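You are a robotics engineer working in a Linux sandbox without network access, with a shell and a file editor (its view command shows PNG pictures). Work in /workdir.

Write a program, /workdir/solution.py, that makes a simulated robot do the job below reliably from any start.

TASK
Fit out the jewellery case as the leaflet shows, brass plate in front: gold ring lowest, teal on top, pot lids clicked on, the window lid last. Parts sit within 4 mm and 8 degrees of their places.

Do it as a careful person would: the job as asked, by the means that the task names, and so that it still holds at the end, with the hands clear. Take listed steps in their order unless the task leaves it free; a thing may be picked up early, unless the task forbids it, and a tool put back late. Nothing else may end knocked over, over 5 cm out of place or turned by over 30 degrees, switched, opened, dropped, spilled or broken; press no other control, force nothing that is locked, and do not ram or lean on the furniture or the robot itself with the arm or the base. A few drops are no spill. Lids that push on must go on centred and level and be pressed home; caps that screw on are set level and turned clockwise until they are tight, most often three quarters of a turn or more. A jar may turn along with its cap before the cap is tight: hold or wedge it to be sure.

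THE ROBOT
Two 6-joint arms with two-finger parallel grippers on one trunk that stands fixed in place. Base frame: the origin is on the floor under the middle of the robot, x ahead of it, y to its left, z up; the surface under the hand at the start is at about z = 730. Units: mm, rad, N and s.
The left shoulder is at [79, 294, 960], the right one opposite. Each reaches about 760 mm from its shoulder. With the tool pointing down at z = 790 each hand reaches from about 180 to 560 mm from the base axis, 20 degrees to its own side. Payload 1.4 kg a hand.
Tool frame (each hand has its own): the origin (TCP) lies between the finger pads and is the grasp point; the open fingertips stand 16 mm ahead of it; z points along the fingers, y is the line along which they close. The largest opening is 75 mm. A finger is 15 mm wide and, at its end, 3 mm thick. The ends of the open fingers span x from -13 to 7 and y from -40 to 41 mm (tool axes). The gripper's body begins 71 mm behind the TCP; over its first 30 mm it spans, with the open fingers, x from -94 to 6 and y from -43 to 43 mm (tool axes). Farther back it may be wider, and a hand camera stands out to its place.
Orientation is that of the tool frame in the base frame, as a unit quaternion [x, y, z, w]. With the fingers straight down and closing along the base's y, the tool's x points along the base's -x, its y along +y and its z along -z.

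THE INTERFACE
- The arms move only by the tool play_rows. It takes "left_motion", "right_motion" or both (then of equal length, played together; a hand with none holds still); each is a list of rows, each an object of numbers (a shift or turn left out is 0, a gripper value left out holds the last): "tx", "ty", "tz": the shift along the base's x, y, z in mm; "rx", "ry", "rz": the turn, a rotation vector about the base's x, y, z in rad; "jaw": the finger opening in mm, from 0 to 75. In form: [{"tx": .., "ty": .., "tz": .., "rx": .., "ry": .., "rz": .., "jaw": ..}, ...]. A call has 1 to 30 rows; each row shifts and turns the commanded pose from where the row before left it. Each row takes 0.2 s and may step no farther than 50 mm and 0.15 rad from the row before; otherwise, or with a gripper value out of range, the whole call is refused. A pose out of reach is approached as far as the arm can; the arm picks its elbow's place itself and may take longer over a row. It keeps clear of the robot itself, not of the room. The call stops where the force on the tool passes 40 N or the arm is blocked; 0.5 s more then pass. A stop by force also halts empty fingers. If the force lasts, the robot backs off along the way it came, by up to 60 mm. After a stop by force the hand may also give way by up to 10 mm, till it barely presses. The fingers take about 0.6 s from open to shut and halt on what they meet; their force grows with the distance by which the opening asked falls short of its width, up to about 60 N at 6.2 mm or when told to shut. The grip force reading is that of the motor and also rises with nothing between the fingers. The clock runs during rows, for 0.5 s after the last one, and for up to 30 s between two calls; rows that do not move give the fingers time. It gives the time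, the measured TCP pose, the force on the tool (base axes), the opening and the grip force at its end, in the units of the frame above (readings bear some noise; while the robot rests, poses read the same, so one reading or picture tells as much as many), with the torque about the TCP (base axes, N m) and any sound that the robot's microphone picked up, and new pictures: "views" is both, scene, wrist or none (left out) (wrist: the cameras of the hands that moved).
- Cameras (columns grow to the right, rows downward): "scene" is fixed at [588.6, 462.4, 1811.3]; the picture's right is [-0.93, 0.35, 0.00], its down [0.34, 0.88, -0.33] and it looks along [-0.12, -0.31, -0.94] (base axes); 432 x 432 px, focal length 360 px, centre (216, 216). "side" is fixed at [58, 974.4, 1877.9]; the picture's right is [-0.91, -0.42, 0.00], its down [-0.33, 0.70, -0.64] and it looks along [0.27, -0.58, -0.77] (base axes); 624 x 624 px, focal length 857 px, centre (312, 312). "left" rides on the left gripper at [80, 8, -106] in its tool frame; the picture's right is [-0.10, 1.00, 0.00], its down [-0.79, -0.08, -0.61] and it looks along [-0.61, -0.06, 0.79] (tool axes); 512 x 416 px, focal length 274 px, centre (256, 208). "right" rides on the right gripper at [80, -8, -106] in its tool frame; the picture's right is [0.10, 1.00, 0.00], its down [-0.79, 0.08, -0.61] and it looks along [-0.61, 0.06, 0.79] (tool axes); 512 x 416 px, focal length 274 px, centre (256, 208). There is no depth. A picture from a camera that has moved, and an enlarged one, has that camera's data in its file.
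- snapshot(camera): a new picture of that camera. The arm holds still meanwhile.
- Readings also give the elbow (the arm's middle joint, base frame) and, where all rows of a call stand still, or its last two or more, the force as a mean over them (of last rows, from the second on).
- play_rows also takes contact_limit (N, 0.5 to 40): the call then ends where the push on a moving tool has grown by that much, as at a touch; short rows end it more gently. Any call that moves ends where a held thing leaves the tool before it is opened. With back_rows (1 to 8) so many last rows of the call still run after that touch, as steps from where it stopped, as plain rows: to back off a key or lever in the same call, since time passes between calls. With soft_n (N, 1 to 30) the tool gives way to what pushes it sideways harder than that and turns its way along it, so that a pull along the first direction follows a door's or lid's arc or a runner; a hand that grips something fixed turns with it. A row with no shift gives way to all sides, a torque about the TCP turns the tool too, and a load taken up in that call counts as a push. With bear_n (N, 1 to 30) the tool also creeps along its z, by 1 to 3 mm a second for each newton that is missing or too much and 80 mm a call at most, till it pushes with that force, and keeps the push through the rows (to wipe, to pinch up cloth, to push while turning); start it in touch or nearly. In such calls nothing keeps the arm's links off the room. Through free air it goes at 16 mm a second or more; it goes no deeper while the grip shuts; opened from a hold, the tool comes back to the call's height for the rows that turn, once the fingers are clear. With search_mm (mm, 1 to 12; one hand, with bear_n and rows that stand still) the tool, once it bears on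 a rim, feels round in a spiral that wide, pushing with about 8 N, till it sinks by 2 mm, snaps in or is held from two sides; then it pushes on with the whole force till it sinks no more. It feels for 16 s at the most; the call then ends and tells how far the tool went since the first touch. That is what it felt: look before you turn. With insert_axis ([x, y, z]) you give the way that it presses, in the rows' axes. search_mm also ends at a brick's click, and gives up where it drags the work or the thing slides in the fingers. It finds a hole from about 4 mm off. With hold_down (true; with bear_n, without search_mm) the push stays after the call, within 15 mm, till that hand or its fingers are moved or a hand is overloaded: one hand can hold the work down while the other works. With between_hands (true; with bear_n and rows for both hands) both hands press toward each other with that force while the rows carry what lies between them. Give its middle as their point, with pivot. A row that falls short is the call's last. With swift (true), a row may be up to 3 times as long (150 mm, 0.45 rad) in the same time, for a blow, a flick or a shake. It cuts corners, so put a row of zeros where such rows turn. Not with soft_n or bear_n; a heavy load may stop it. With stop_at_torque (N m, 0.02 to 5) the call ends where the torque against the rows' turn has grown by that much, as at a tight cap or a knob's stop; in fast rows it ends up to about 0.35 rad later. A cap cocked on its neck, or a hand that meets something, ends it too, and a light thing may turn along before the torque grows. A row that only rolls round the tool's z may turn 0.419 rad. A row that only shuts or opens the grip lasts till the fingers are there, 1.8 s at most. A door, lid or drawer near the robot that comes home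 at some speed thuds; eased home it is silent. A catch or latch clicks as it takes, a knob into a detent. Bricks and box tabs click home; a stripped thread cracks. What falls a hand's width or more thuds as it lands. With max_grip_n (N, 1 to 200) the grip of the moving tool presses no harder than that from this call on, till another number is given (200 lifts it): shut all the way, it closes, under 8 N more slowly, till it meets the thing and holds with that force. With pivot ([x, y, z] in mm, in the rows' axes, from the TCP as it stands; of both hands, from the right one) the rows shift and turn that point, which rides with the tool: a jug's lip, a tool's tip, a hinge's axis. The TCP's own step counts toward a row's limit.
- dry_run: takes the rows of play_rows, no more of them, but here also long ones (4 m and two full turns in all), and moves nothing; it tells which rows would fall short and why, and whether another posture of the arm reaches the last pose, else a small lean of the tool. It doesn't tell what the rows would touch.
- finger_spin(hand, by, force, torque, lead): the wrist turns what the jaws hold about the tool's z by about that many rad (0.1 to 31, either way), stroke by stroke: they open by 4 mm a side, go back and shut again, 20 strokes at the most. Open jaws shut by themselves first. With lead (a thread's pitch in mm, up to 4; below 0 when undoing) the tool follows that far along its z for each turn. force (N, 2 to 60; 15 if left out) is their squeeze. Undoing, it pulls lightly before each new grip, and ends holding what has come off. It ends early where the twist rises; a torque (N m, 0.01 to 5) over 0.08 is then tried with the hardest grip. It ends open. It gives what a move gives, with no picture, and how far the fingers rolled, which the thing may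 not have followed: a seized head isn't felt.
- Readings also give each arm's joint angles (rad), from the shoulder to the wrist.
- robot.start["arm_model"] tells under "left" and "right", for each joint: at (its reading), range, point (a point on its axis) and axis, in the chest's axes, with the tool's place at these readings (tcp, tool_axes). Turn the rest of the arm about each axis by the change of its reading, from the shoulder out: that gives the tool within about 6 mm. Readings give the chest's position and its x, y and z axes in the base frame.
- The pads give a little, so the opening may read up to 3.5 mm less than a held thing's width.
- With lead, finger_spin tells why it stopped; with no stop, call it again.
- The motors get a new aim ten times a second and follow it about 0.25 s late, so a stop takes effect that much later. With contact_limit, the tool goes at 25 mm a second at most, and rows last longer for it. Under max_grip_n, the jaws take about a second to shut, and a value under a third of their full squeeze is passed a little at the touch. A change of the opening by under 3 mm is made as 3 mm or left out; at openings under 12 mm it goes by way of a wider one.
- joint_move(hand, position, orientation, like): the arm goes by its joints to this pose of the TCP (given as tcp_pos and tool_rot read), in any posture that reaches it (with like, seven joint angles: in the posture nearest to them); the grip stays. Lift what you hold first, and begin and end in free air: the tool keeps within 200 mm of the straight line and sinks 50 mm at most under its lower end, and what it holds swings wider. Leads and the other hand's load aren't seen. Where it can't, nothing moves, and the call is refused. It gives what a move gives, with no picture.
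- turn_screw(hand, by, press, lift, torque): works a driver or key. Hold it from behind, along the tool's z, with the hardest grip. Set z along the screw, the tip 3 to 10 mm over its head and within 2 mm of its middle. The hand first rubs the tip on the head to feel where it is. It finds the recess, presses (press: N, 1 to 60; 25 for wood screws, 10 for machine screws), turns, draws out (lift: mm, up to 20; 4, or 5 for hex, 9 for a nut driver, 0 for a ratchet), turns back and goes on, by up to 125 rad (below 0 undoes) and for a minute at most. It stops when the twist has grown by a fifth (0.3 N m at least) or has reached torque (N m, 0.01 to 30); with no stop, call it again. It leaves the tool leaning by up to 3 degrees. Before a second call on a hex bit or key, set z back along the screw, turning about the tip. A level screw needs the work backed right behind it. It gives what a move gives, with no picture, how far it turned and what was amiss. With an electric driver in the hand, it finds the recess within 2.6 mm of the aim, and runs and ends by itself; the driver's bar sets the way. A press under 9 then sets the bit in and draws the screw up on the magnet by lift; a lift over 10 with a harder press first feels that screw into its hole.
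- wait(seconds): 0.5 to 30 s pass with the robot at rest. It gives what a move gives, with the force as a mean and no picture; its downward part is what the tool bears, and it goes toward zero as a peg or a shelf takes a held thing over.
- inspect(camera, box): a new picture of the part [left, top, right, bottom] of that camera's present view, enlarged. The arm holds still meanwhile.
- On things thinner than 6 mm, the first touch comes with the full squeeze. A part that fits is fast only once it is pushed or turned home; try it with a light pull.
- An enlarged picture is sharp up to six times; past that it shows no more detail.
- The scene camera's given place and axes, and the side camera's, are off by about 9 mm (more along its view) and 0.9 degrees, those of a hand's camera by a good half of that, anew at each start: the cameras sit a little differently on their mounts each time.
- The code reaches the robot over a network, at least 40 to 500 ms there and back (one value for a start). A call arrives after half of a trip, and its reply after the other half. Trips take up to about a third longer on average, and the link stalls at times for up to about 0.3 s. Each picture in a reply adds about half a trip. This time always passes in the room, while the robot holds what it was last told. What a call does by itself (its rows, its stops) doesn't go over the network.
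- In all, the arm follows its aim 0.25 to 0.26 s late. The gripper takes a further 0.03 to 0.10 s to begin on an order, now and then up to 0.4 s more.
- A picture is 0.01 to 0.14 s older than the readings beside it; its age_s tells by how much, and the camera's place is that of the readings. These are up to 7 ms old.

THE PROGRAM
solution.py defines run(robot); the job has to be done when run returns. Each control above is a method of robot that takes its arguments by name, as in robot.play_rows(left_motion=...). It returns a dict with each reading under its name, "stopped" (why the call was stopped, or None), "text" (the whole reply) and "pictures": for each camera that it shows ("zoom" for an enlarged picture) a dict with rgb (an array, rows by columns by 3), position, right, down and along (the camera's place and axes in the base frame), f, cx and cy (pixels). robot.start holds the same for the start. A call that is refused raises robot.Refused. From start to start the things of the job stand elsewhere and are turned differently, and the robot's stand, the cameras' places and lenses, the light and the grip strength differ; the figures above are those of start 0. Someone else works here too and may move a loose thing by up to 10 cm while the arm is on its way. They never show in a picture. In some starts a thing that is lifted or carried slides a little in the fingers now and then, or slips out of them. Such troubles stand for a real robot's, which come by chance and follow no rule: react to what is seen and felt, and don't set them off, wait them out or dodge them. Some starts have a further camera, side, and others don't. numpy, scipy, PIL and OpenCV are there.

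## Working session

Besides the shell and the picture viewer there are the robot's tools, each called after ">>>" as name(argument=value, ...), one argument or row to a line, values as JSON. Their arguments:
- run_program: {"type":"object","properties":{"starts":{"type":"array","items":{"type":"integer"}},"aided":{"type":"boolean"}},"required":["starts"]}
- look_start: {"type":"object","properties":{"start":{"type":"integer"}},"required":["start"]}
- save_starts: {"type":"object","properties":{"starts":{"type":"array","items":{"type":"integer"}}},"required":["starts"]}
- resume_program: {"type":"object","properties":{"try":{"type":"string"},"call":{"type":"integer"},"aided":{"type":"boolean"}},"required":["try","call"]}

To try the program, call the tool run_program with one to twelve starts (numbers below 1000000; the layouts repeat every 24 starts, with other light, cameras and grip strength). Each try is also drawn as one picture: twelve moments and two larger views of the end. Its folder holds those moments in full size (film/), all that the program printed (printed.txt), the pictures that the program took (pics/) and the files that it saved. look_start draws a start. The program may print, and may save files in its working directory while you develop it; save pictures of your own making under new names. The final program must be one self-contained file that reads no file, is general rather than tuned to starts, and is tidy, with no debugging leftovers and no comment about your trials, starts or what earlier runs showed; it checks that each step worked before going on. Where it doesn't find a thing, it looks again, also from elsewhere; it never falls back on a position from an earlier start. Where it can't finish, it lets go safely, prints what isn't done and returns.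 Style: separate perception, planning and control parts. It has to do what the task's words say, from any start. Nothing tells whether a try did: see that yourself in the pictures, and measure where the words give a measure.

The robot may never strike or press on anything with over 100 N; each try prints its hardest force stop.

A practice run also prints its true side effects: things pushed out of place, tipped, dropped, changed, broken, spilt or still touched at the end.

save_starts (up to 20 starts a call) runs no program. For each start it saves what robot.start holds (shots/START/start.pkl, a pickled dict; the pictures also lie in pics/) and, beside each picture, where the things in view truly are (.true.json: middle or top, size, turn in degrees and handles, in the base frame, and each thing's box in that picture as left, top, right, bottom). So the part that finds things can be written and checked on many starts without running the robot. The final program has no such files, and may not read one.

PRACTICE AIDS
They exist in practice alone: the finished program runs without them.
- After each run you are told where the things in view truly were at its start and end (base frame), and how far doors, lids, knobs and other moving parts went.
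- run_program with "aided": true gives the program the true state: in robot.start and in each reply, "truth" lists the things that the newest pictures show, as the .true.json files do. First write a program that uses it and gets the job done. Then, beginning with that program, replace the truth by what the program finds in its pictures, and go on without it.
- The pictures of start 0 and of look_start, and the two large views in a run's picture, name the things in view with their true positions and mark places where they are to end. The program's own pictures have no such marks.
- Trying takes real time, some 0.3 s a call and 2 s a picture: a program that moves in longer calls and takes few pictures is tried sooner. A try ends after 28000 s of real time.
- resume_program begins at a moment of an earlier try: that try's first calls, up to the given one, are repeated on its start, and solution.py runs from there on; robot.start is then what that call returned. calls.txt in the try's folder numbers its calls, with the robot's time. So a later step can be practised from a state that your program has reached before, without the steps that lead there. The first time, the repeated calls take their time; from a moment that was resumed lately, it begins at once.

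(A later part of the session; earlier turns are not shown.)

```bash
cd /workdir; for r in runs/035_start{107,115,112}; do echo $r; grep -e MODE -e RESULT -e TROUBLE -e ' out ' -e TEXT $r/out.txt | grep -v -e ' low ' -e ' trim ' -e restart | cut -c1-330; done; cat runs/035_start109/out.txt | head -12
```

```text
runs/035_start107
46| MODE A green pot offset [-0.7 -1.9] L w44 o64 s8/8 h0 t0 c0.2
54|    before out 0.7 lat -1.8 z 3.5 [ 0.2  0.2 -2.1] [ 1.8 -0.3 -0.7]
55|    TEXT None ['the left tool went since the first touch: [0.9, 0.2, -1.1]']
55|    after 19s out 5.4 lat -4.2 z 0.7 [-2.3  1.3 -2.4] [-1.3  1.1  9.7]
62| RESULT A green pot [ 1.7 -0.8  1.6] tilt 0.7
82| MODE B red pot offset [-1.0  1.8] L w44 o64 s22/22 h0 t0 c0.5
95|    down out 5.2 lat 0.6 z 3.5 [-2.5 -9.6 -2.1] [-5.3  1.8 11.5]
96|    drag out 4.9 lat 0.3 z 3.3 [-2.6 -9.5 -2.2] [-5.2  0.6  9.4]
97|    drag out -1.1 lat 0.2 z 5.2 [-2.5 -9.3 -2.3] [ 6.6 -1.2 -2.9]
103| RESULT B red pot [-0.6 -0.7  2.0] tilt 1.5
115| MODE A white pot offset [ 1.7 -1.1] L w44 o64 s7/8 h0 t0 c0.3
124|    before out 1.0 lat -1.5 z 3.4 [-0.2  0.5  1.3] [-2.4  0.1 -0.7]
125|    TEXT None ['the left tool went since the first touch: [-0.7, 1.9, -2.2]']
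125|    after 18s out 0.7 lat 0.1 z 1.0 [-0.7  1.6  1.7] [-2.0 -0.4  9.9]
132| RESULT A white pot [-0.4  1.8  0.7] tilt 0.2
147| MODE B ring post offset [ 0.4  2.0] L w15 o35 s3/0 h0 t0 c0.0
160|    down out 4.6 lat 1.1 z 5.4 [ -2.8 -10.7   1.7] [-5.2  0.0  7.4]
161|    drag out 3.9 lat 1.2 z 5.5 [ -2.7 -10.6   2.1] [-5.2  0.6  6.4]
162|    drag out 2.6 lat 1.7 z 5.3 [ -2.6 -10.2   1.4] [-3.0 -1.7  7.9]
171| RESULT B ring post [ 3.2  0.2  2.5] tilt 3.2
183| MODE B green pot offset [ 1.9  0.6] L w44 o64 s9/7 h0 t0 c0.3
194|    down out 4.4 lat -0.2 z 4.3 [-3.2 -8.8 -1.4] [-3.1  0.7  8.1]
195|    drag out 4.2 lat -0.5 z 4.4 [-3.5 -9.1 -3.0] [-3.1  2.6 10.4]
196|    drag out 3.2 lat -0.7 z 4.6 [-3.6 -9.1 -4.1] [-1.9  1.2  7.3]
202| RESULT B green pot [ 0.2  0.9  1.2] tilt 1.6
217| MODE A red pot offset [ 0.4 -2.0] L w44 o64 s2/3 h0 t0 c0.0
226|    before out -0.1 lat -1.7 z 3.9 [ 0.7  1.1 -2.2] [ 2.5  0.2 -0.7]
227|    TEXT None ['the left tool went since the first touch: [1.1, 0.1, -1.3]']
227|    after 19s out 6.1 lat -2.4 z 0.6 [ 1.6  2.0 -2.5] [-1.1  0.6  9.7]
236| RESULT A red pot [ 6.7 -2.3  3.0] tilt 9.4
253| MODE B white pot offset [-1.4  1.5] L w44 o64 s16/15 h0 t0 c0.3
265|    down out 2.7 lat 0.9 z 3.4 [ 0.8 -9.6  1.5] [-1.6 -3.8 10.5]
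266|    drag out 0.7 lat 1.3 z 4.1 [ 0.1 -9.1  3.2] [-1.9 -2.5 10.1]
267|    drag out 0.1 lat 1.4 z 4.2 [-0.1 -9.3  4.9] [-2.4 -2.8 10.4]
273| RESULT B white pot [-1.0  0.1  1.8] tilt 0.9
286| MODE A ring post offset [-1.8 -0.8] L w15 o35 s3/1 h0 t0 c0.0
296|    before out -2.5 lat -0.8 z 4.7 [-0.1  1.2  0.0] [ 2.1 -0.8 -0.9]
297|    TEXT None ['the left tool went since the first touch: [6.5, -0.5, -1.8]']
297|    after 19s out 11.6 lat -0.5 z 0.5 [-0.2  0.6  0.0] [-3.0  1.7  9.1]
308| RESULT A ring post [ 3.5  0.3  5.0] tilt 2.6
322| MODE A green pot offset [ 1.6 -1.2] L w44 o64 s8/8 h0 t0 c0.3
330|    before out -1.2 lat -1.5 z 5.3 [ 0.7  0.8 -1.7] [-0.7  1.3 -0.7]
331|    TEXT None ['the left tool went since the first touch: [0.4, -1.1, -0.5]']
331|    after 19s out 4.0 lat -4.2 z 1.7 [-1.0  0.5 -1.8] [-1.4  1.5  9.5]
338| RESULT A green pot [ 0.8 -0.7  1.4] tilt 0.9
351| MODE B red pot offset [-1.5 -1.3] L w44 o64 s7/8 h0 t0 c0.0
364|    down out 2.2 lat -0.7 z 3.8 [-2.4 -9.7  1.4] [-1.3  0.1  7.5]
365|    drag out 0.7 lat -0.7 z 3.9 [-2.3 -9.4  1.4] [-1.3  0.0  6.5]
366|    drag out -0.5 lat -0.6 z 3.6 [-2.3 -9.0  1.3] [-3.0  0.9  7.9]
372| RESULT B red pot [ 0.3 -1.5 -0.6] tilt 2.0
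385| MODE A white pot offset [ 1.7 -1.1] L w44 o64 s8/8 h0 t0 c0.2
395|    before out 0.5 lat -1.2 z 3.6 [ 0.6  1.1  0.1] [-1.3  0.8  0.6]
396|    TEXT None ['the left tool went since the first touch: [-2.4, 0.6, -2.3]']
396|    after 18s out -1.3 lat 1.2 z 0.5 [ 2.7  1.4 -0.1] [-0.7  0.8  9.9]
runs/035_start115
40| MODE A green pot offset [-1.9  0.7] L w44 o64 s29/30 h0 t0 c1.4
48|    before out -1.5 lat 0.7 z 4.8 [ 0.2  0.5  0.0] [ 3.5 -3.0  0.1]
49|    TEXT None ['the left tool went since the first touch: [0.9, -1.1, 0.0]']
49|    after 20s out 16.4 lat -1.7 z -1.0 [-5.9 -9.4 -1.0] [-0.4 -0.9  9.1]
59| RESULT A green pot [16.3 -4.4  3.8] tilt 0.3
99| MODE B red pot offset [ 0.6 -1.9] L w44 o0 s14/14 h0 t0 c0.5
113|    down out 5.2 lat -2.1 z 4.4 [ -3.6 -11.3  -0.7] [-5.6  3.3  6.3]
114|    drag out 5.1 lat -1.7 z 3.4 [ -3.4 -11.1  -0.6] [-7.7  4.3  5.0]
115|    drag out 4.5 lat -1.5 z 3.3 [ -3.4 -11.0   0.1] [-5.1  4.1  4.6]
123| RESULT B red pot [-1.0  0.0  1.2] tilt 1.1
160| MODE A white pot offset [ 0.4  2.0] L w44 o64 s15/15 h0 t0 c1.3
168|    before out -2.9 lat 2.1 z 4.4 [ 0.0  1.7 -0.5] [-6.7  1.3 -0.2]
169|    TEXT None ['the left tool went since the first touch: [-1.0, -1.0, -0.9]']
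169|    after 19s out 5.9 lat -1.1 z -1.5 [-1.8 -3.5 -1.1] [ 0.5 -0.8  9.1]
181| RESULT A white pot [ 6.3  1.9  3.3] tilt 9.6
195| MODE B ring post offset [ 2.0  0.1] L w15 o35 s29/29 h0 t0 c1.7
210|    down out 6.5 lat -0.2 z 3.1 [ -3.4 -11.6  -0.7] [-3.5  1.4  5.6]
211|    drag out 4.7 lat -0.2 z 3.8 [ -3.3 -11.1  -0.7] [ 5.6 -2.0 -2.7]
212|    drag out 1.5 lat -0.2 z 3.4 [ -3.1 -10.4  -0.7] [ 7.8 -2.2 -3.6]
218| RESULT B ring post [-0.8  0.2  0.5] tilt 0.2
234| MODE B green pot offset [ 1.8  0.9] L w44 o64 s30/30 h0 t0 c3.5
247|    down out 8.0 lat 0.6 z 4.7 [ -5.0 -10.4   0.2] [-0.4 -0.7  4.8]
248|    drag out 7.9 lat 0.6 z 4.2 [ -4.9 -10.4   0.1] [-0.9  0.0  6.3]
249|    drag out 3.1 lat 0.9 z 6.3 [-4.3 -9.5 -0.1] [ 5.8 -3.3 -3.5]
255| RESULT B green pot [-0.8 -0.4  0.7] tilt 1.6
292| MODE A red pot offset [-0.6 -1.9] L w44 o64 s15/15 h0 t0 c0.2
301|    before out -1.8 lat -2.3 z 5.1 [ 0.7  1.2 -2.0] [ 1.9 -0.3  0.1]
302|    TEXT None ['the left tool went since the first touch: [4.6, -2.7, -0.4]']
302|    after 18s out 6.0 lat -4.1 z -1.5 [-0.8 -4.5 -1.8] [ 0.1  1.0  9.2]
309| RESULT A red pot [-0.8  0.2  2.1] tilt 3.5
325| MODE B white pot offset [ 1.8 -0.9] L w44 o64 s1/1 h0 t0 c2.9
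339|    down out 6.2 lat -1.0 z 3.5 [ -2.8 -11.0   0.4] [-6.6  0.9  6.5]
340|    drag out 6.2 lat -0.6 z 3.5 [ -2.7 -10.9   0.3] [-7.8  0.4  5.7]
341|    drag out 5.3 lat -0.7 z 2.9 [ -2.6 -10.7  -0.5] [-3.9 -0.2  5.4]
350| RESULT B white pot [ 8.5 -2.2  4.1] tilt 7.5
362| MODE A ring post offset [-1.8  0.8] L w15 o35 s29/30 h0 t0 c2.0
373|    before out -2.4 lat 0.9 z 4.2 [-0.8 -2.5  1.1] [ 5.7 -2.1 -1.1]
374|    TEXT None ['the left tool went since the first touch: [1.6, -0.5, -0.3]']
374|    after 20s out 16.9 lat 0.2 z -1.8 [ -3.3 -10.2   1.1] [-1.7  0.2  9.1]
383| RESULT A ring post [15.5 -6.7  4.8] tilt 0.6
401| MODE A green pot offset [ 1.9  0.5] L w44 o64 s24/24 h0 t0 c0.7
410|    before out 2.5 lat 0.8 z 4.7 [-0.2  0.5 -1.2] [-2.6  2.1 -0.8]
411|    TEXT None ['the left tool went since the first touch: [-0.5, -0.4, -0.5]']
411|    after 20s out 19.2 lat -1.0 z -0.1 [ -6.0 -10.9  -1.9] [ 0.7 -1.1  9.0]
runs/035_start112
40| MODE B green pot offset [ 1.9  0.7] R w44 o64 s8/8 h0 t0 c0.2
54|    down out 7.4 lat 1.0 z 4.4 [ 8.3 -9.2  0.8] [ 5.1  3.7 -0.7]
55|    drag out 6.8 lat 1.0 z 4.2 [ 8.3 -9.1  0.8] [ 4.2  3.6 -0.7]
56|    drag out 4.7 lat 1.4 z 4.0 [ 8.0 -8.8  0.7] [ 2.9  1.4 -0.7]
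65| RESULT B green pot [ 3.0  4.3  2.9] tilt 8.6
78| MODE A red pot offset [-2.0 -0.3] R w44 o64 s15/15 h0 t0 c0.2
87|    before out -2.0 lat -0.1 z 3.6 [-0.4  1.3  1.1] [-1.0 -1.0 -0.3]
88|    TEXT None ['the right tool went since the first touch: [0.9, 1.6, 0.4]']
88|    after 19s out 3.1 lat 0.8 z 3.1 [-1.1  2.8  1.3] [-2.9 -2.2  9.4]
97| RESULT A red pot [ 0.3  2.3  1.9] tilt 6.8
110| MODE B white pot offset [ 1.6 -1.2] R w44 o64 s30/30 h0 t0 c1.4
124|    down out 5.4 lat -0.5 z 3.4 [ 9.4 -6.1  3.5] [-2.6 -1.5  5.1]
125|    drag out 4.9 lat -0.7 z 3.4 [ 9.1 -6.9  2.1] [-1.4 -3.9  4.7]
126|    drag out 3.3 lat -1.1 z 3.6 [ 8.3 -8.2 -0.2] [-1.2 -2.8  3.7]
135| RESULT B white pot [ 2.7  1.9  2.4] tilt 7.2
151| MODE A ring post offset [ 1.2 -1.6] L w15 o35 s8/8 h0 t0 c0.0
160|    before out -0.3 lat -1.0 z 2.6 [ 1.3  0.9 -1.4] [ 4.1 -1.4 -0.1]
161|    TEXT None ['the left tool went since the first touch: [0.8, 0.2, -0.5]']
161|    after 19s out 0.6 lat 0.0 z -3.4 [ 0.7 -0.1 -1.4] [-0.6  0.4  9.4]
168| RESULT A ring post [ 0.8 -0.4  0.2] tilt 0.5
183| MODE A green pot offset [-1.5  1.4] L w44 o64 s15/15 h0 t0 c0.5
191|    before out -1.8 lat 1.0 z 5.5 [-0.0  0.2 -1.3] [-1.3  0.1 -0.8]
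192|    TEXT None ['the left tool went since the first touch: [0.4, -0.7, -0.2]']
192|    after 19s out 4.7 lat 0.1 z 1.0 [-4.1  1.9 -1.8] [-2.4  1.4  9.4]
199| RESULT A green pot [ 1.4 -0.0  1.4] tilt 1.8
214| MODE B red pot offset [ 1.6  1.2] L w44 o64 s0/0 h0 t0 c0.0
226|    down out 5.3 lat -0.1 z 2.1 [-6.0 -8.4  0.1] [-4.4  2.0  5.3]
227|    drag out 5.4 lat 0.2 z 2.3 [-5.8 -8.5  0.6] [-4.0  1.6  5.1]
228|    drag out 3.8 lat 0.6 z 2.2 [-5.5 -8.0  0.0] [-4.7  0.4  5.5]
236| RESULT B red pot [ 3.1 -1.6  2.6] tilt 7.1
250| MODE A white pot offset [-1.9  0.7] L w44 o64 s8/8 h0 t0 c0.2
259|    before out -2.2 lat 0.7 z 3.4 [ 0.3  0.8  0.5] [-2.7  1.3 -1.0]
260|    TEXT None ['the left tool went since the first touch: [1.2, 0.5, -0.1]']
260|    after 19s out 0.1 lat 0.6 z 1.6 [ 0.7  1.6  0.5] [-1.0 -0.1  9.7]
269| RESULT A white pot [-1.5  2.5  2.5] tilt 7.4
285| MODE B ring post offset [-1.4  1.4] L w15 o35 s7/7 h0 t0 c0.0
297|    down out 2.8 lat 1.3 z 2.5 [-5.1 -9.3 -1.0] [-10.1   2.4   7.3]
298|    drag out 3.1 lat 1.3 z 2.6 [-5.2 -9.2 -1.0] [-4.2  2.1  4.2]
299|    drag out 2.4 lat 1.2 z 2.3 [-5.1 -9.1 -1.0] [-3.0 -0.8  4.9]
305| RESULT B ring post [ 0.1 -0.3  1.8] tilt 0.2
321| MODE B green pot offset [-2.0 -0.4] L w44 o64 s8/8 h0 t0 c0.4
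333|    down out 2.7 lat 0.5 z 1.4 [-6.7 -8.4  3.5] [-1.3  3.2  4.7]
334|    drag out 0.0 lat -0.2 z 2.0 [-7.2 -7.8  2.4] [ 1.2 -3.1  0.6]
335|    drag out -1.1 lat -0.7 z 2.9 [-8.0 -7.5  0.9] [ 0.2 -1.0  1.2]
341| RESULT B green pot [-0.2 -0.0 -1.4] tilt 0.3
353| MODE A red pot offset [ 1.8 -0.9] L w44 o64 s2/0 h0 t0 c0.0
362|    before out 6.0 lat -0.8 z 5.6 [ 0.7  0.5 -0.2] [ 4.1 -2.9 -0.8]
363|    TEXT None ['the left tool went since the first touch: [0.1, -0.3, -0.1]']
363|    after 19s out 8.8 lat -1.9 z 0.3 [ 0.2 -0.3 -0.2] [-0.2  0.2  9.7]
372| RESULT A red pot [ 5.9 -7.3  4.2] tilt 10.1
387| MODE B white pot offset [-2.0  0.1] L w44 o64 s1/1 h0 t0 c0.2
400|    down out 1.4 lat 0.4 z 2.2 [-2.9 -8.4  0.2] [-3.1  2.2  7.6]
401|    drag out 1.1 lat 0.7 z 2.1 [-2.6 -8.3  0.5] [-2.3  1.8  8.2]
402|    drag out 1.0 lat 0.5 z 4.0 [-3.5 -9.9  0.1] [ 6.9 -2.8 -2.0]
408| RESULT B white pot [ 0.5  0.4  0.2] tilt 0.3
421| MODE A ring post offset [-1.7  1.0] L w15 o35 s7/8 h0 t0 c0.1
429|    before out -0.5 lat 1.2 z 5.6 [-0.3  1.1 -0.3] [ 6.1 -3.9 -1.3]
430|    TEXT None ['the left tool went since the first touch: [3.8, -2.2, -3.5]']
430|    after 19s out 3.1 lat 0.2 z -1.5 [-0.8  1.5 -0.5] [-2.5  0.4  9.3]
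2|   sight left 75 83 457 [211.3  -4.4  -3.3]
3|   sight left 79 74 655 [-1.2  1.0  0.2]
4|   sight left 77 78 793 [-1.3 -1.0 -1.4]
5|   sight left 85 37 586 [-10.9  32.9   1.8]
6|   sight left 83 27 612 [ -2.6 -10.2   8.9]
7|   sight left 86 46 292 [-0.6  5.7 -4.1]
8|   sight left 84 34 642 [-17.7  22.5   3.5]
8| Traceback (most recent call last):
  File "solution.py", line 2495, in run
    if 'experiment' in globals(): experiment(job)
                                  ~~~~~~~~~~^^^^^
  File "solution.py", line 2541, in experiment
```

```bash
cd /workdir; wc -l src/*; ls runs | tail -20; cat src/00_base.py src/12_things.py
```

```text
   119 src/00_base.py
   217 src/10_shapes.py
   264 src/12_things.py
   135 src/20_arm.py
   102 src/22_calib.py
   184 src/30_view.py
   160 src/40_survey.py
   373 src/50_plan.py
   303 src/60_hand.py
   567 src/70_job.py
  2424 total
033_start89
033_start91
033_start92
033_start94
034_start107
034_start109
034_start111
034_start112
034_start113
034_start115
034_start116
034_start118
034_start97
034_start98
035_start107
035_start109
035_start112
035_start115
035_start118
035_start48
"""Fit out the jewellery case as its leaflet shows.

Lengths are in mm and angles in rad; poses are 4 x 4 matrices in the base frame.
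The parts of the program, in order: geometry, models of the things and of the arms,
perception, planning, control, and the job itself.
"""
import contextlib
import copy
import itertools
import re
from collections import namedtuple
from functools import cached_property, reduce

import cv2
import numpy as np
from scipy.ndimage import gaussian_filter1d
from scipy.optimize import least_squares
from scipy.spatial.transform import Rotation


class Trouble(Exception):
    """A step did not work out."""


class CaseLost(Trouble):
    """The case was not seen where it was thought to be."""


class PotLifted(Trouble):
    """A lid that was taken off its pot has brought the pot along."""


class OutOfReach(Trouble):
    """The robot would not go where it was told."""


# ============================================================================ geometry

X, Y, Z = np.eye(3)
DEG = np.pi / 180
norm = np.linalg.norm


def frame(rotation=np.eye(3), origin=(0, 0, 0)):
    pose = np.eye(4)
    pose[:3, :3], pose[:3, 3] = rotation, origin
    return pose


def shift(vector):
    return frame(origin=vector)


def turn(vector, about=(0, 0, 0)):
    """The motion that turns by a rotation vector about a point."""
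    rotation = Rotation.from_rotvec(vector).as_matrix()
    return frame(rotation, about - rotation @ about)


def inverse(pose):
    return frame(pose[:3, :3].T, -pose[:3, :3].T @ pose[:3, 3])


def apply(pose, points):
    """Points moved by one pose, or by each of many."""
    moved = np.asarray(points) @ np.swapaxes(pose[..., :3, :3], -1, -2)
    return moved + (pose[:, None, :3, 3] if pose.ndim == 3 else pose[:3, 3])


def nudged(pose, step):
    """The pose shifted by step[:3] and turned about its own origin by step[3:]."""
    return shift(step[:3]) @ turn(step[3:], pose[:3, 3]) @ pose


def difference(goal, pose):
    """The step for which nudged(pose, step) is the goal."""
    spin = Rotation.from_matrix(goal[:3, :3] @ pose[:3, :3].T).as_rotvec()
    return np.r_[goal[:3, 3] - pose[:3, 3], spin]


def unit(vectors):
    return vectors / (norm(vectors, axis=-1, keepdims=True) + 1e-12)


def largest(vectors):
    """The largest component of each vector; much faster than max() on so short an axis."""
    return reduce(np.maximum, np.moveaxis(vectors, -1, 0))


def wrap(angle, period=2 * np.pi):
    return (angle + period / 2) % period - period / 2


def yaw_of(pose):
    return np.arctan2(pose[1, 0] - pose[0, 1], pose[0, 0] + pose[1, 1])


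def tilt_of(pose):
    return np.arccos(np.clip(pose[2, 2], -1, 1))


def standing(x, y, z, yaw=0.0):
    return shift([x, y, z]) @ turn(Z * yaw)


def tool_axes(yaw, lean, side=0.0):
    """The tool pointing down, tipped outward toward the direction yaw, and then sideways."""
    return turn(Z * yaw) @ turn(-Y * lean) @ turn(X * side) @ turn(Y * np.pi)


def grid(*axes):
    return np.stack(np.meshgrid(*axes, indexing='ij'), -1).reshape(-1, len(axes))


def span(half, step):
    """Evenly spaced values from -half to half that include zero."""
    count = int(half / step + 1e-6)
    return np.arange(-count, count + 1) * step



MAT = 736.0

# The case frame: x away from the brass plate, y to the left, z up from the underside.
INNER_X, INNER_Y, FLOOR, RIB_TOP, RIM = 77.0, 112.0, 6.0, 34.0, 55.7
CROSSING, CELL_X, CELL_Y = 38.17, 39.75, 76.33
POT_SEATS = {'white': (-CELL_X, CELL_Y), 'red': (-CELL_X, 0), 'green': (-CELL_X, -CELL_Y)}
POST_SEAT = (CELL_X, 0)
RACK_SLOTS = (40, 0, -40)


def _case():
    shape = Shape().rectangle(85, 120, 0).rectangle(85, 120, RIM)
    shape.rectangle(INNER_X, INNER_Y, FLOOR).rectangle(INNER_X, INNER_Y, RIM)
    shape.block((-85, -120, 0), (85, 120, FLOOR))
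    for sign in (1, -1):
        shape.block((sign * INNER_X, -120, 0), (sign * 85, 120, RIM))
        shape.block((-85, sign * INNER_Y, 0), (85, sign * 120, RIM))
        for side in (1, -1):
            shape.line((side * 85, sign * 120, 0), (side * 85, sign * 120, RIM))
            shape.block((side * 3.1, sign * (INNER_Y - 3), 0), (side * 6.1, sign * INNER_Y, RIB_TOP))
            for y in (CROSSING, -CROSSING):
                shape.block((sign * (INNER_X - 3), y + side * 3.1, 0), (sign * INNER_X, y + side * 6.1, RIB_TOP))
    for seat in [*POT_SEATS.values(), POST_SEAT]:
        shape.arc(np.r_[seat, 7.6], 24.4, radius=1.4)
    return shape


def _divider(half, notches, mouth):
    """A plate along x with notches that run from its middle height to the edge at the height mouth."""
    shape = Shape().block((-half, -2.5, 0), (half, 2.5, 34), edges=True)
    for x, y in itertools.product(notches, (2.5, -2.5)):
        shape.line((x - 3, y, mouth), (x - 3, y, 17), (x + 3, y, 17), (x + 3, y, mouth))
        shape.line((x + 1.2 * y, -2.5, mouth), (x + 1.2 * y, 2.5, mouth))
    return shape


def _rack():
    shape = Shape()
    for near, far in ((-60, -43.2), (-36.8, -3.2), (3.2, 36.8), (43.2, 60)):
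        shape.block((near, -61, 0), (far, 61, 13.5), edges=True)
    return shape


def _roll():
    shape = Shape().block((-35.5, -10.5, 0), (35.5, 10.5, 25.5)).block((-35.5, -10.5, 2), (35.5, 10.5, 36), 10.5)
    shape.line((-35.5, 0, 25.5), (35.5, 0, 25.5), radius=10.5).rectangle(35.4, 10.4, 0.1)
    for sign in (1, -1):
        shape.arc(np.array([sign * 35.4, 0, 25.5]), 10.4, Y, Z, np.pi)
        for y in (10.4, -10.4):
            shape.line((sign * 35.4, y, 0), (sign * 35.4, y, 25.5))
    return shape


def _window_lid():
    shape = Shape().rectangle(85, 120, 7).rectangle(85, 120, 15).rectangle(63.2, 98.2, 15)
    for sign in (1, -1):
        shape.block((sign * 85, -120, 7), (sign * 63.2, 120, 15)).block((-85, sign * 120, 7), (85, sign * 98.2, 15))
        shape.block((sign * 76, -111, 0), (sign * 70, 111, 7)).block((-76, sign * 111, 0), (76, sign * 105, 7))
    return shape.tube(0, 11.4, 27.3, 38.6).circle(11.3, 38.7).circle(11.3, 27.3).tube(0, 5.7, 14, 27.3)


CASE, RACK = _case(), _rack()

Grasp = namedtuple('Grasp', 'pose width cost')

# A height at which a part can catch on something. A narrow gate has a play, which tells how well the part
# has to be lined up there (along its x and y, and about z), and a dip, by which its near side goes ahead.
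# Where only one end of the part can catch, it is held so far aside along its x.
Gate = namedtuple('Gate', 'height play dip aside', defaults=(None, 0, 0))
AT_RIM = Gate(RIM - FLOOR)


def pinches(width, tips, yaw=0.0, cost=0.0):
    """Grasps from above at every lean, with the fingertips at each of the given points."""
    return [Grasp(shift(tip) @ tool_axes(yaw, lean) @ shift([-np.clip(10 * lean, -2, 2), 0, -Gripper.TIP]), width, cost)
            for tip in tips for lean in np.r_[np.arange(-30, 46, 7.5), 50, 55, 60] * DEG]


def pinches_round(width, centre, axes, cost):
    """Grasps of a middle point from all sides, closing along the y of the given axes."""
    return [Grasp(shift(centre) @ axes @ turn(Y * lean) @ turn(Z * flip) @ shift(-10 * Z), width, cost)
            for lean in np.arange(0, 360, 10) * DEG for flip in (0, np.pi)]


def rocked(edge, degrees, cost):
    """Poses tipped either way over a lower edge along x, from which a thing falls back on its foot."""
    return [(turn(-X * sign * angle * DEG, np.array(edge) * [1, sign, 1]), cost * angle)
            for angle in degrees for sign in (1, -1)]


def raised(variants, heights):
    """The variants, and each of them let go from some mm higher."""
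    return [(shift(Z * height) @ pose, cost + 0.25 * height) for pose, cost in variants for height in (0, *heights)]


UPRIGHT = [(np.eye(4), 0.0)]


def rim_points(radius):
    return [apply(turn(Z * angle), radius * X) for angle in np.arange(8) * np.pi / 4]


class Kind:
    """A kind of part and how it is handled.

    order: into how many equal turns about z its symmetry divides.
    play: how well it has to be lined up on its way down: along its x and y, and about z.
    releases: poses, relative to its place, in which it may be let go, each with a cost.
    rests: the ways it may lie on the table.
    wobble: how far it may lean there.
    watched: whether the other hand's camera is to watch it go in.
    feet: the points on which it catches.
    weight: in N, where that matters to the arm.
    """

    def __init__(self, shape, order, grasps=(), gates=(), play=None, releases=UPRIGHT, rests=(np.eye(4),),
                 wobble=0.02, squeeze=30, watched=False, feet=((0, 0, 0),), weight=0.0):
        self.shape, self.grasps, self.gates, self.play, self.releases = shape, grasps, gates, play, releases
        self.rests, self.wobble, self.squeeze, self.watched, self.round = rests, wobble, squeeze, watched, order > 2
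        self.feet, self.weight = np.array(feet, float), weight
        self.twins = np.array([turn(Z * 2 * np.pi * k / order) for k in range(order)])
        self.radius = norm(shape.ridges[:, :2], axis=1).max() + shape.ridges[:, 6].max() * (not self.round)

    @property
    def snug(self):
        """Whether the place itself guides the part over the last few mm."""
        return self not in (PILLOW, ROLL)

    @property
    def stride(self):
        """The length of the steps in which the part is lowered."""
        return 4.5 if self.watched or self is ROLL else 7.0

    @property
    def tolerance(self):
        """How exactly the part is to be lined up: along and about the axes of the base."""
        tilt = 0.12 if self is RING else np.clip(0.7 / self.radius, 0.006, 0.02)
        return np.array([*self.play[:2], 1.0, tilt, tilt, min(self.play[2], 0.1)])


LONG_DIVIDER = Kind(_divider(111.5, [CROSSING, -CROSSING], 34), 2,
                    pinches(5, [(0, 0, 19)]) + pinches(5, [(x, 0, 19) for x in (18, -18)], cost=0.3)
                    + pinches(5, [(x, 0, 19) for x in (58, -58)], cost=1.5),
                    [Gate(RIM - FLOOR, (0.35, 2, 0.02), 1.2), Gate(RIB_TOP - FLOOR, (1.5, 0.45, 0.003))], (0.5, 0.5, 0.004),
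                    UPRIGHT + [(shift(Z * (28 - 1 / (angle * DEG))) @ turn(X * sign * angle * DEG), angle)
                               for angle in (2.5, 4, 5.5, 7, 9) for sign in (1, -1)],
                    squeeze=55, watched=True, feet=[(110, 0, 0), (-110, 0, 0)], weight=0.2)
SHORT_DIVIDER = Kind(_divider(76.5, [0], 0), 2, pinches(5, [(x, 0, 19) for x in (17, -17, 24, -24)]),
                     [Gate(RIM - FLOOR, (0.6, 2, 0.025), 1.5), Gate(RIB_TOP - FLOOR), Gate(17)], (0.7, 0.4, 0.005),
                     squeeze=55, watched=True, feet=[(75, 0, 0), (-75, 0, 0)])
PILLOW = Kind(Shape().block((-31, -22, 0), (31, 22, 36.2), 10.4, edges=True), 2,
              pinches(44, [(0, 0, 16)]) + pinches(62, [(0, 0, 18)], np.pi / 2, cost=0.5)
              + pinches(44, [(-8, 0, 21)], cost=2) + pinches(62, [(0, -3, 21)], np.pi / 2, cost=2.5),
              [AT_RIM], (1.0, 1.0, 0.02), raised(UPRIGHT + rocked((0, 11.6, 10.4), (8, 16, 24), 0.08), (6, 12, 18)), wobble=0.08)
ROLL = Kind(_roll(), 2,
            pinches(21, [(0, 0, 18), (0, 0, 22)]) + pinches(21, [(x, 0, 20) for x in (12, -12)], cost=0.3)
            + pinches(21, [(-20, 0, 21)], cost=1.5) + pinches(71, [(0, -2, 23), (0, -2, 27)], np.pi / 2, cost=4)
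            + pinches_round(71, (0, 0, 17), turn(Z * np.pi / 2), 3) + pinches_round(36, (0, 0, 18), turn(X * np.pi / 2), 1),
            [AT_RIM._replace(aside=-2.5), Gate(34, aside=0.5)], (0.7, 0.7, 0.012), raised(UPRIGHT + rocked((0, 10.5, 0), (8, 13, 18), 0.06), (4, 8, 12, 16)),
            (np.eye(4), shift([0, 18, 10.5]) @ turn(X * np.pi / 2)), 0.08)
AT_SEAT = Gate(3, (0.8, 0.6, 9), 0.9)
POST = Kind(Shape().tube(0, 22, 0, 7.5).tube(0, 7.5, 7.5, 40).circle(21.9, 7.4).circle(21.9, 0.1).circle(7.5, 7.5).circle(4.4, 44),
            24, pinches(15, [(0, 0, 22)]), [AT_RIM, AT_SEAT], (0.7, 0.7, 9),
            rests=(np.eye(4), turn(X * 0.26)), wobble=0.08, feet=rim_points(22))
RING = Kind(Shape().tube(9, 12, 0.7, 8.3).circle(12, 8.3).circle(12, 0.7).circle(9, 8.3).circle(9, 0.7),
            24, pinches(24, [(0, 0, 2.8)]), [Gate(37)], (0.9, 0.9, 9), raised(UPRIGHT, (4, 8, 12)))
POT = Kind(Shape().tube(19, 22, 0, 32).tube(0, 21, 0, 3).circle(22, 31.8).circle(19, 31.8).circle(22, 0),
           24, pinches(44, [(0, 0, 16), (0, 0, 21)]), [AT_RIM, AT_SEAT], (0.7, 0.7, 9), feet=rim_points(22))
POT_LID = Kind(Shape().tube(0, 22, 6, 14).tube(0, 18.2, 0, 6).circle(22, 13.9).circle(22, 6).circle(18.1, 0.4).circle(6.6, 14),
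               24, pinches(44, [(0, 0, 7.8)]), [Gate(6, (0.7, 0.4, 9), 1.6)], (0.5, 0.5, 9),
               squeeze=55, watched=True, feet=rim_points(18.2))
LIDDED = shift(27 * Z)
LIDDED_POT = Kind(Shape().tube(0, 22, 0, 41).circle(22, 40.9).circle(22, 0).circle(6.6, 41),
                  24, POT.grasps, POT.gates, POT.play, feet=POT.feet)
WINDOW_LID = Kind(_window_lid(), 2, [grasp for yaw in np.arange(12) * np.pi / 12 for grasp in pinches(22.8, [(0, 0, 26)], yaw)],
                  [Gate(7, (0.75, 0.6, 0.0045), 1.8)], (0.6, 0.6, 0.004),
                  squeeze=55, watched=True, feet=grid([76, -76], [111, -111], [0]), weight=2.0)


class Part:
    """One part: where it belongs in the case, and where it was last seen."""

    def __init__(self, name, kind, colour, place, onto=()):
        self.name, self.kind, self.shape, self.colour, self.place, self.onto = name, kind, kind.shape, colour, place, onto
        self.pose, self.failures = None, []
        self.inside = self.racked = False

    @property
    def body(self):
        return Body(self.shape, self.pose)


def leaflet_steps():
    """All parts, in the order in which the leaflet puts them in."""
    across = np.pi / 2
    parts = [Part('long divider', LONG_DIVIDER, 'pine', standing(0, 0, FLOOR, across))]
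    parts += [Part('short divider', SHORT_DIVIDER, 'pine', standing(0, y, FLOOR)) for y in (-CROSSING, CROSSING)]
    post = Part('ring post', POST, 'black', standing(*POST_SEAT, FLOOR))
    parts += [Part('pillow', PILLOW, 'blue', standing(CELL_X, -CELL_Y, FLOOR, across)), post]
    parts += [Part('ring roll', ROLL, 'pink', standing(CELL_X, CELL_Y + y, FLOOR)) for y in (22, -21.3, 0.3)]
    parts += [Part(f'{colour} ring', RING, colour, standing(*POST_SEAT, FLOOR + 7.5 + 9 * level), [post])
              for level, colour in enumerate(('gold', 'silver', 'teal'))]
    pots = [Part(f'{colour} pot', POT, colour, standing(*seat, FLOOR)) for colour, seat in list(POT_SEATS.items())[::-1]]
    parts += pots + [Part(f'{pot.name} lid', POT_LID, pot.colour, shift(26 * Z) @ pot.place, [pot]) for pot in pots]
    return parts + [Part('window lid', WINDOW_LID, 'walnut', standing(0, 0, RIM - 7))]


class Scene:
    """What is known of the table: the case, the parts, and what else must not be touched."""

    def __init__(self, case):
        self.case, self.table = case, case.copy()
        self.parts, self.rack = leaflet_steps(), None

    def add_rack(self, pose):
        self.rack = Body(RACK, pose)
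        for part, x in zip(self.parts, RACK_SLOTS):
            part.pose, part.racked = pose @ standing(x, 0, 5, np.pi / 2), True

    def loaded_rack(self):
        """The rack and the dividers in it as one part."""
        back = inverse(self.rack.pose)
        shape = Assembly([Body(RACK, np.eye(4))] + [Body(part.shape, back @ part.pose) for part in self.parts if part.racked])
        rack = Part('divider rack', Kind(shape, 1), 'pine', None)
        rack.pose = self.rack.pose
        return rack

    def without_rack(self):
        scene = copy.copy(self)
        scene.rack, scene.parts = None, [part for part in self.parts if not part.racked]
        return scene

    def move_rack(self, pose):
        for part in self.parts:
            if part.racked:
                part.pose = pose @ inverse(self.rack.pose) @ part.pose
        self.rack = Body(RACK, pose)

    def move_case(self, pose):
        """Put the case, with all that is in it, at a new pose."""
        for part in self.parts:
            if part.inside:
                part.pose = pose @ inverse(self.case) @ part.pose
        self.case = pose

    def within_case(self, pose):
        return (np.abs(apply(inverse(self.case), pose[:3, 3])[:2]) < (85, 120)).all()

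    def bodies(self, but=None):
        known = [part.body for part in self.parts if part.pose is not None and part is not but]
        return [Body(CASE, self.case), *known, *filter(None, [self.rack])]

    def filled_case(self, but=None):
        """The case and its contents as one shape."""
        back = inverse(self.case)
        return Assembly([Body(CASE, np.eye(4))] + [Body(part.shape, back @ part.pose)
                                                   for part in self.parts if part.inside and part is not but])

    def leaflet_room(self, points):
        """How far points are from the leaflet, which leans back on its stand behind the case."""
        x, y, z = np.moveaxis(apply(inverse(self.table), points), -1, 0)
        return np.max([0.88 * (138 + 0.5 * z - x), y - 265, -225 - y, z - 290], axis=0)
```

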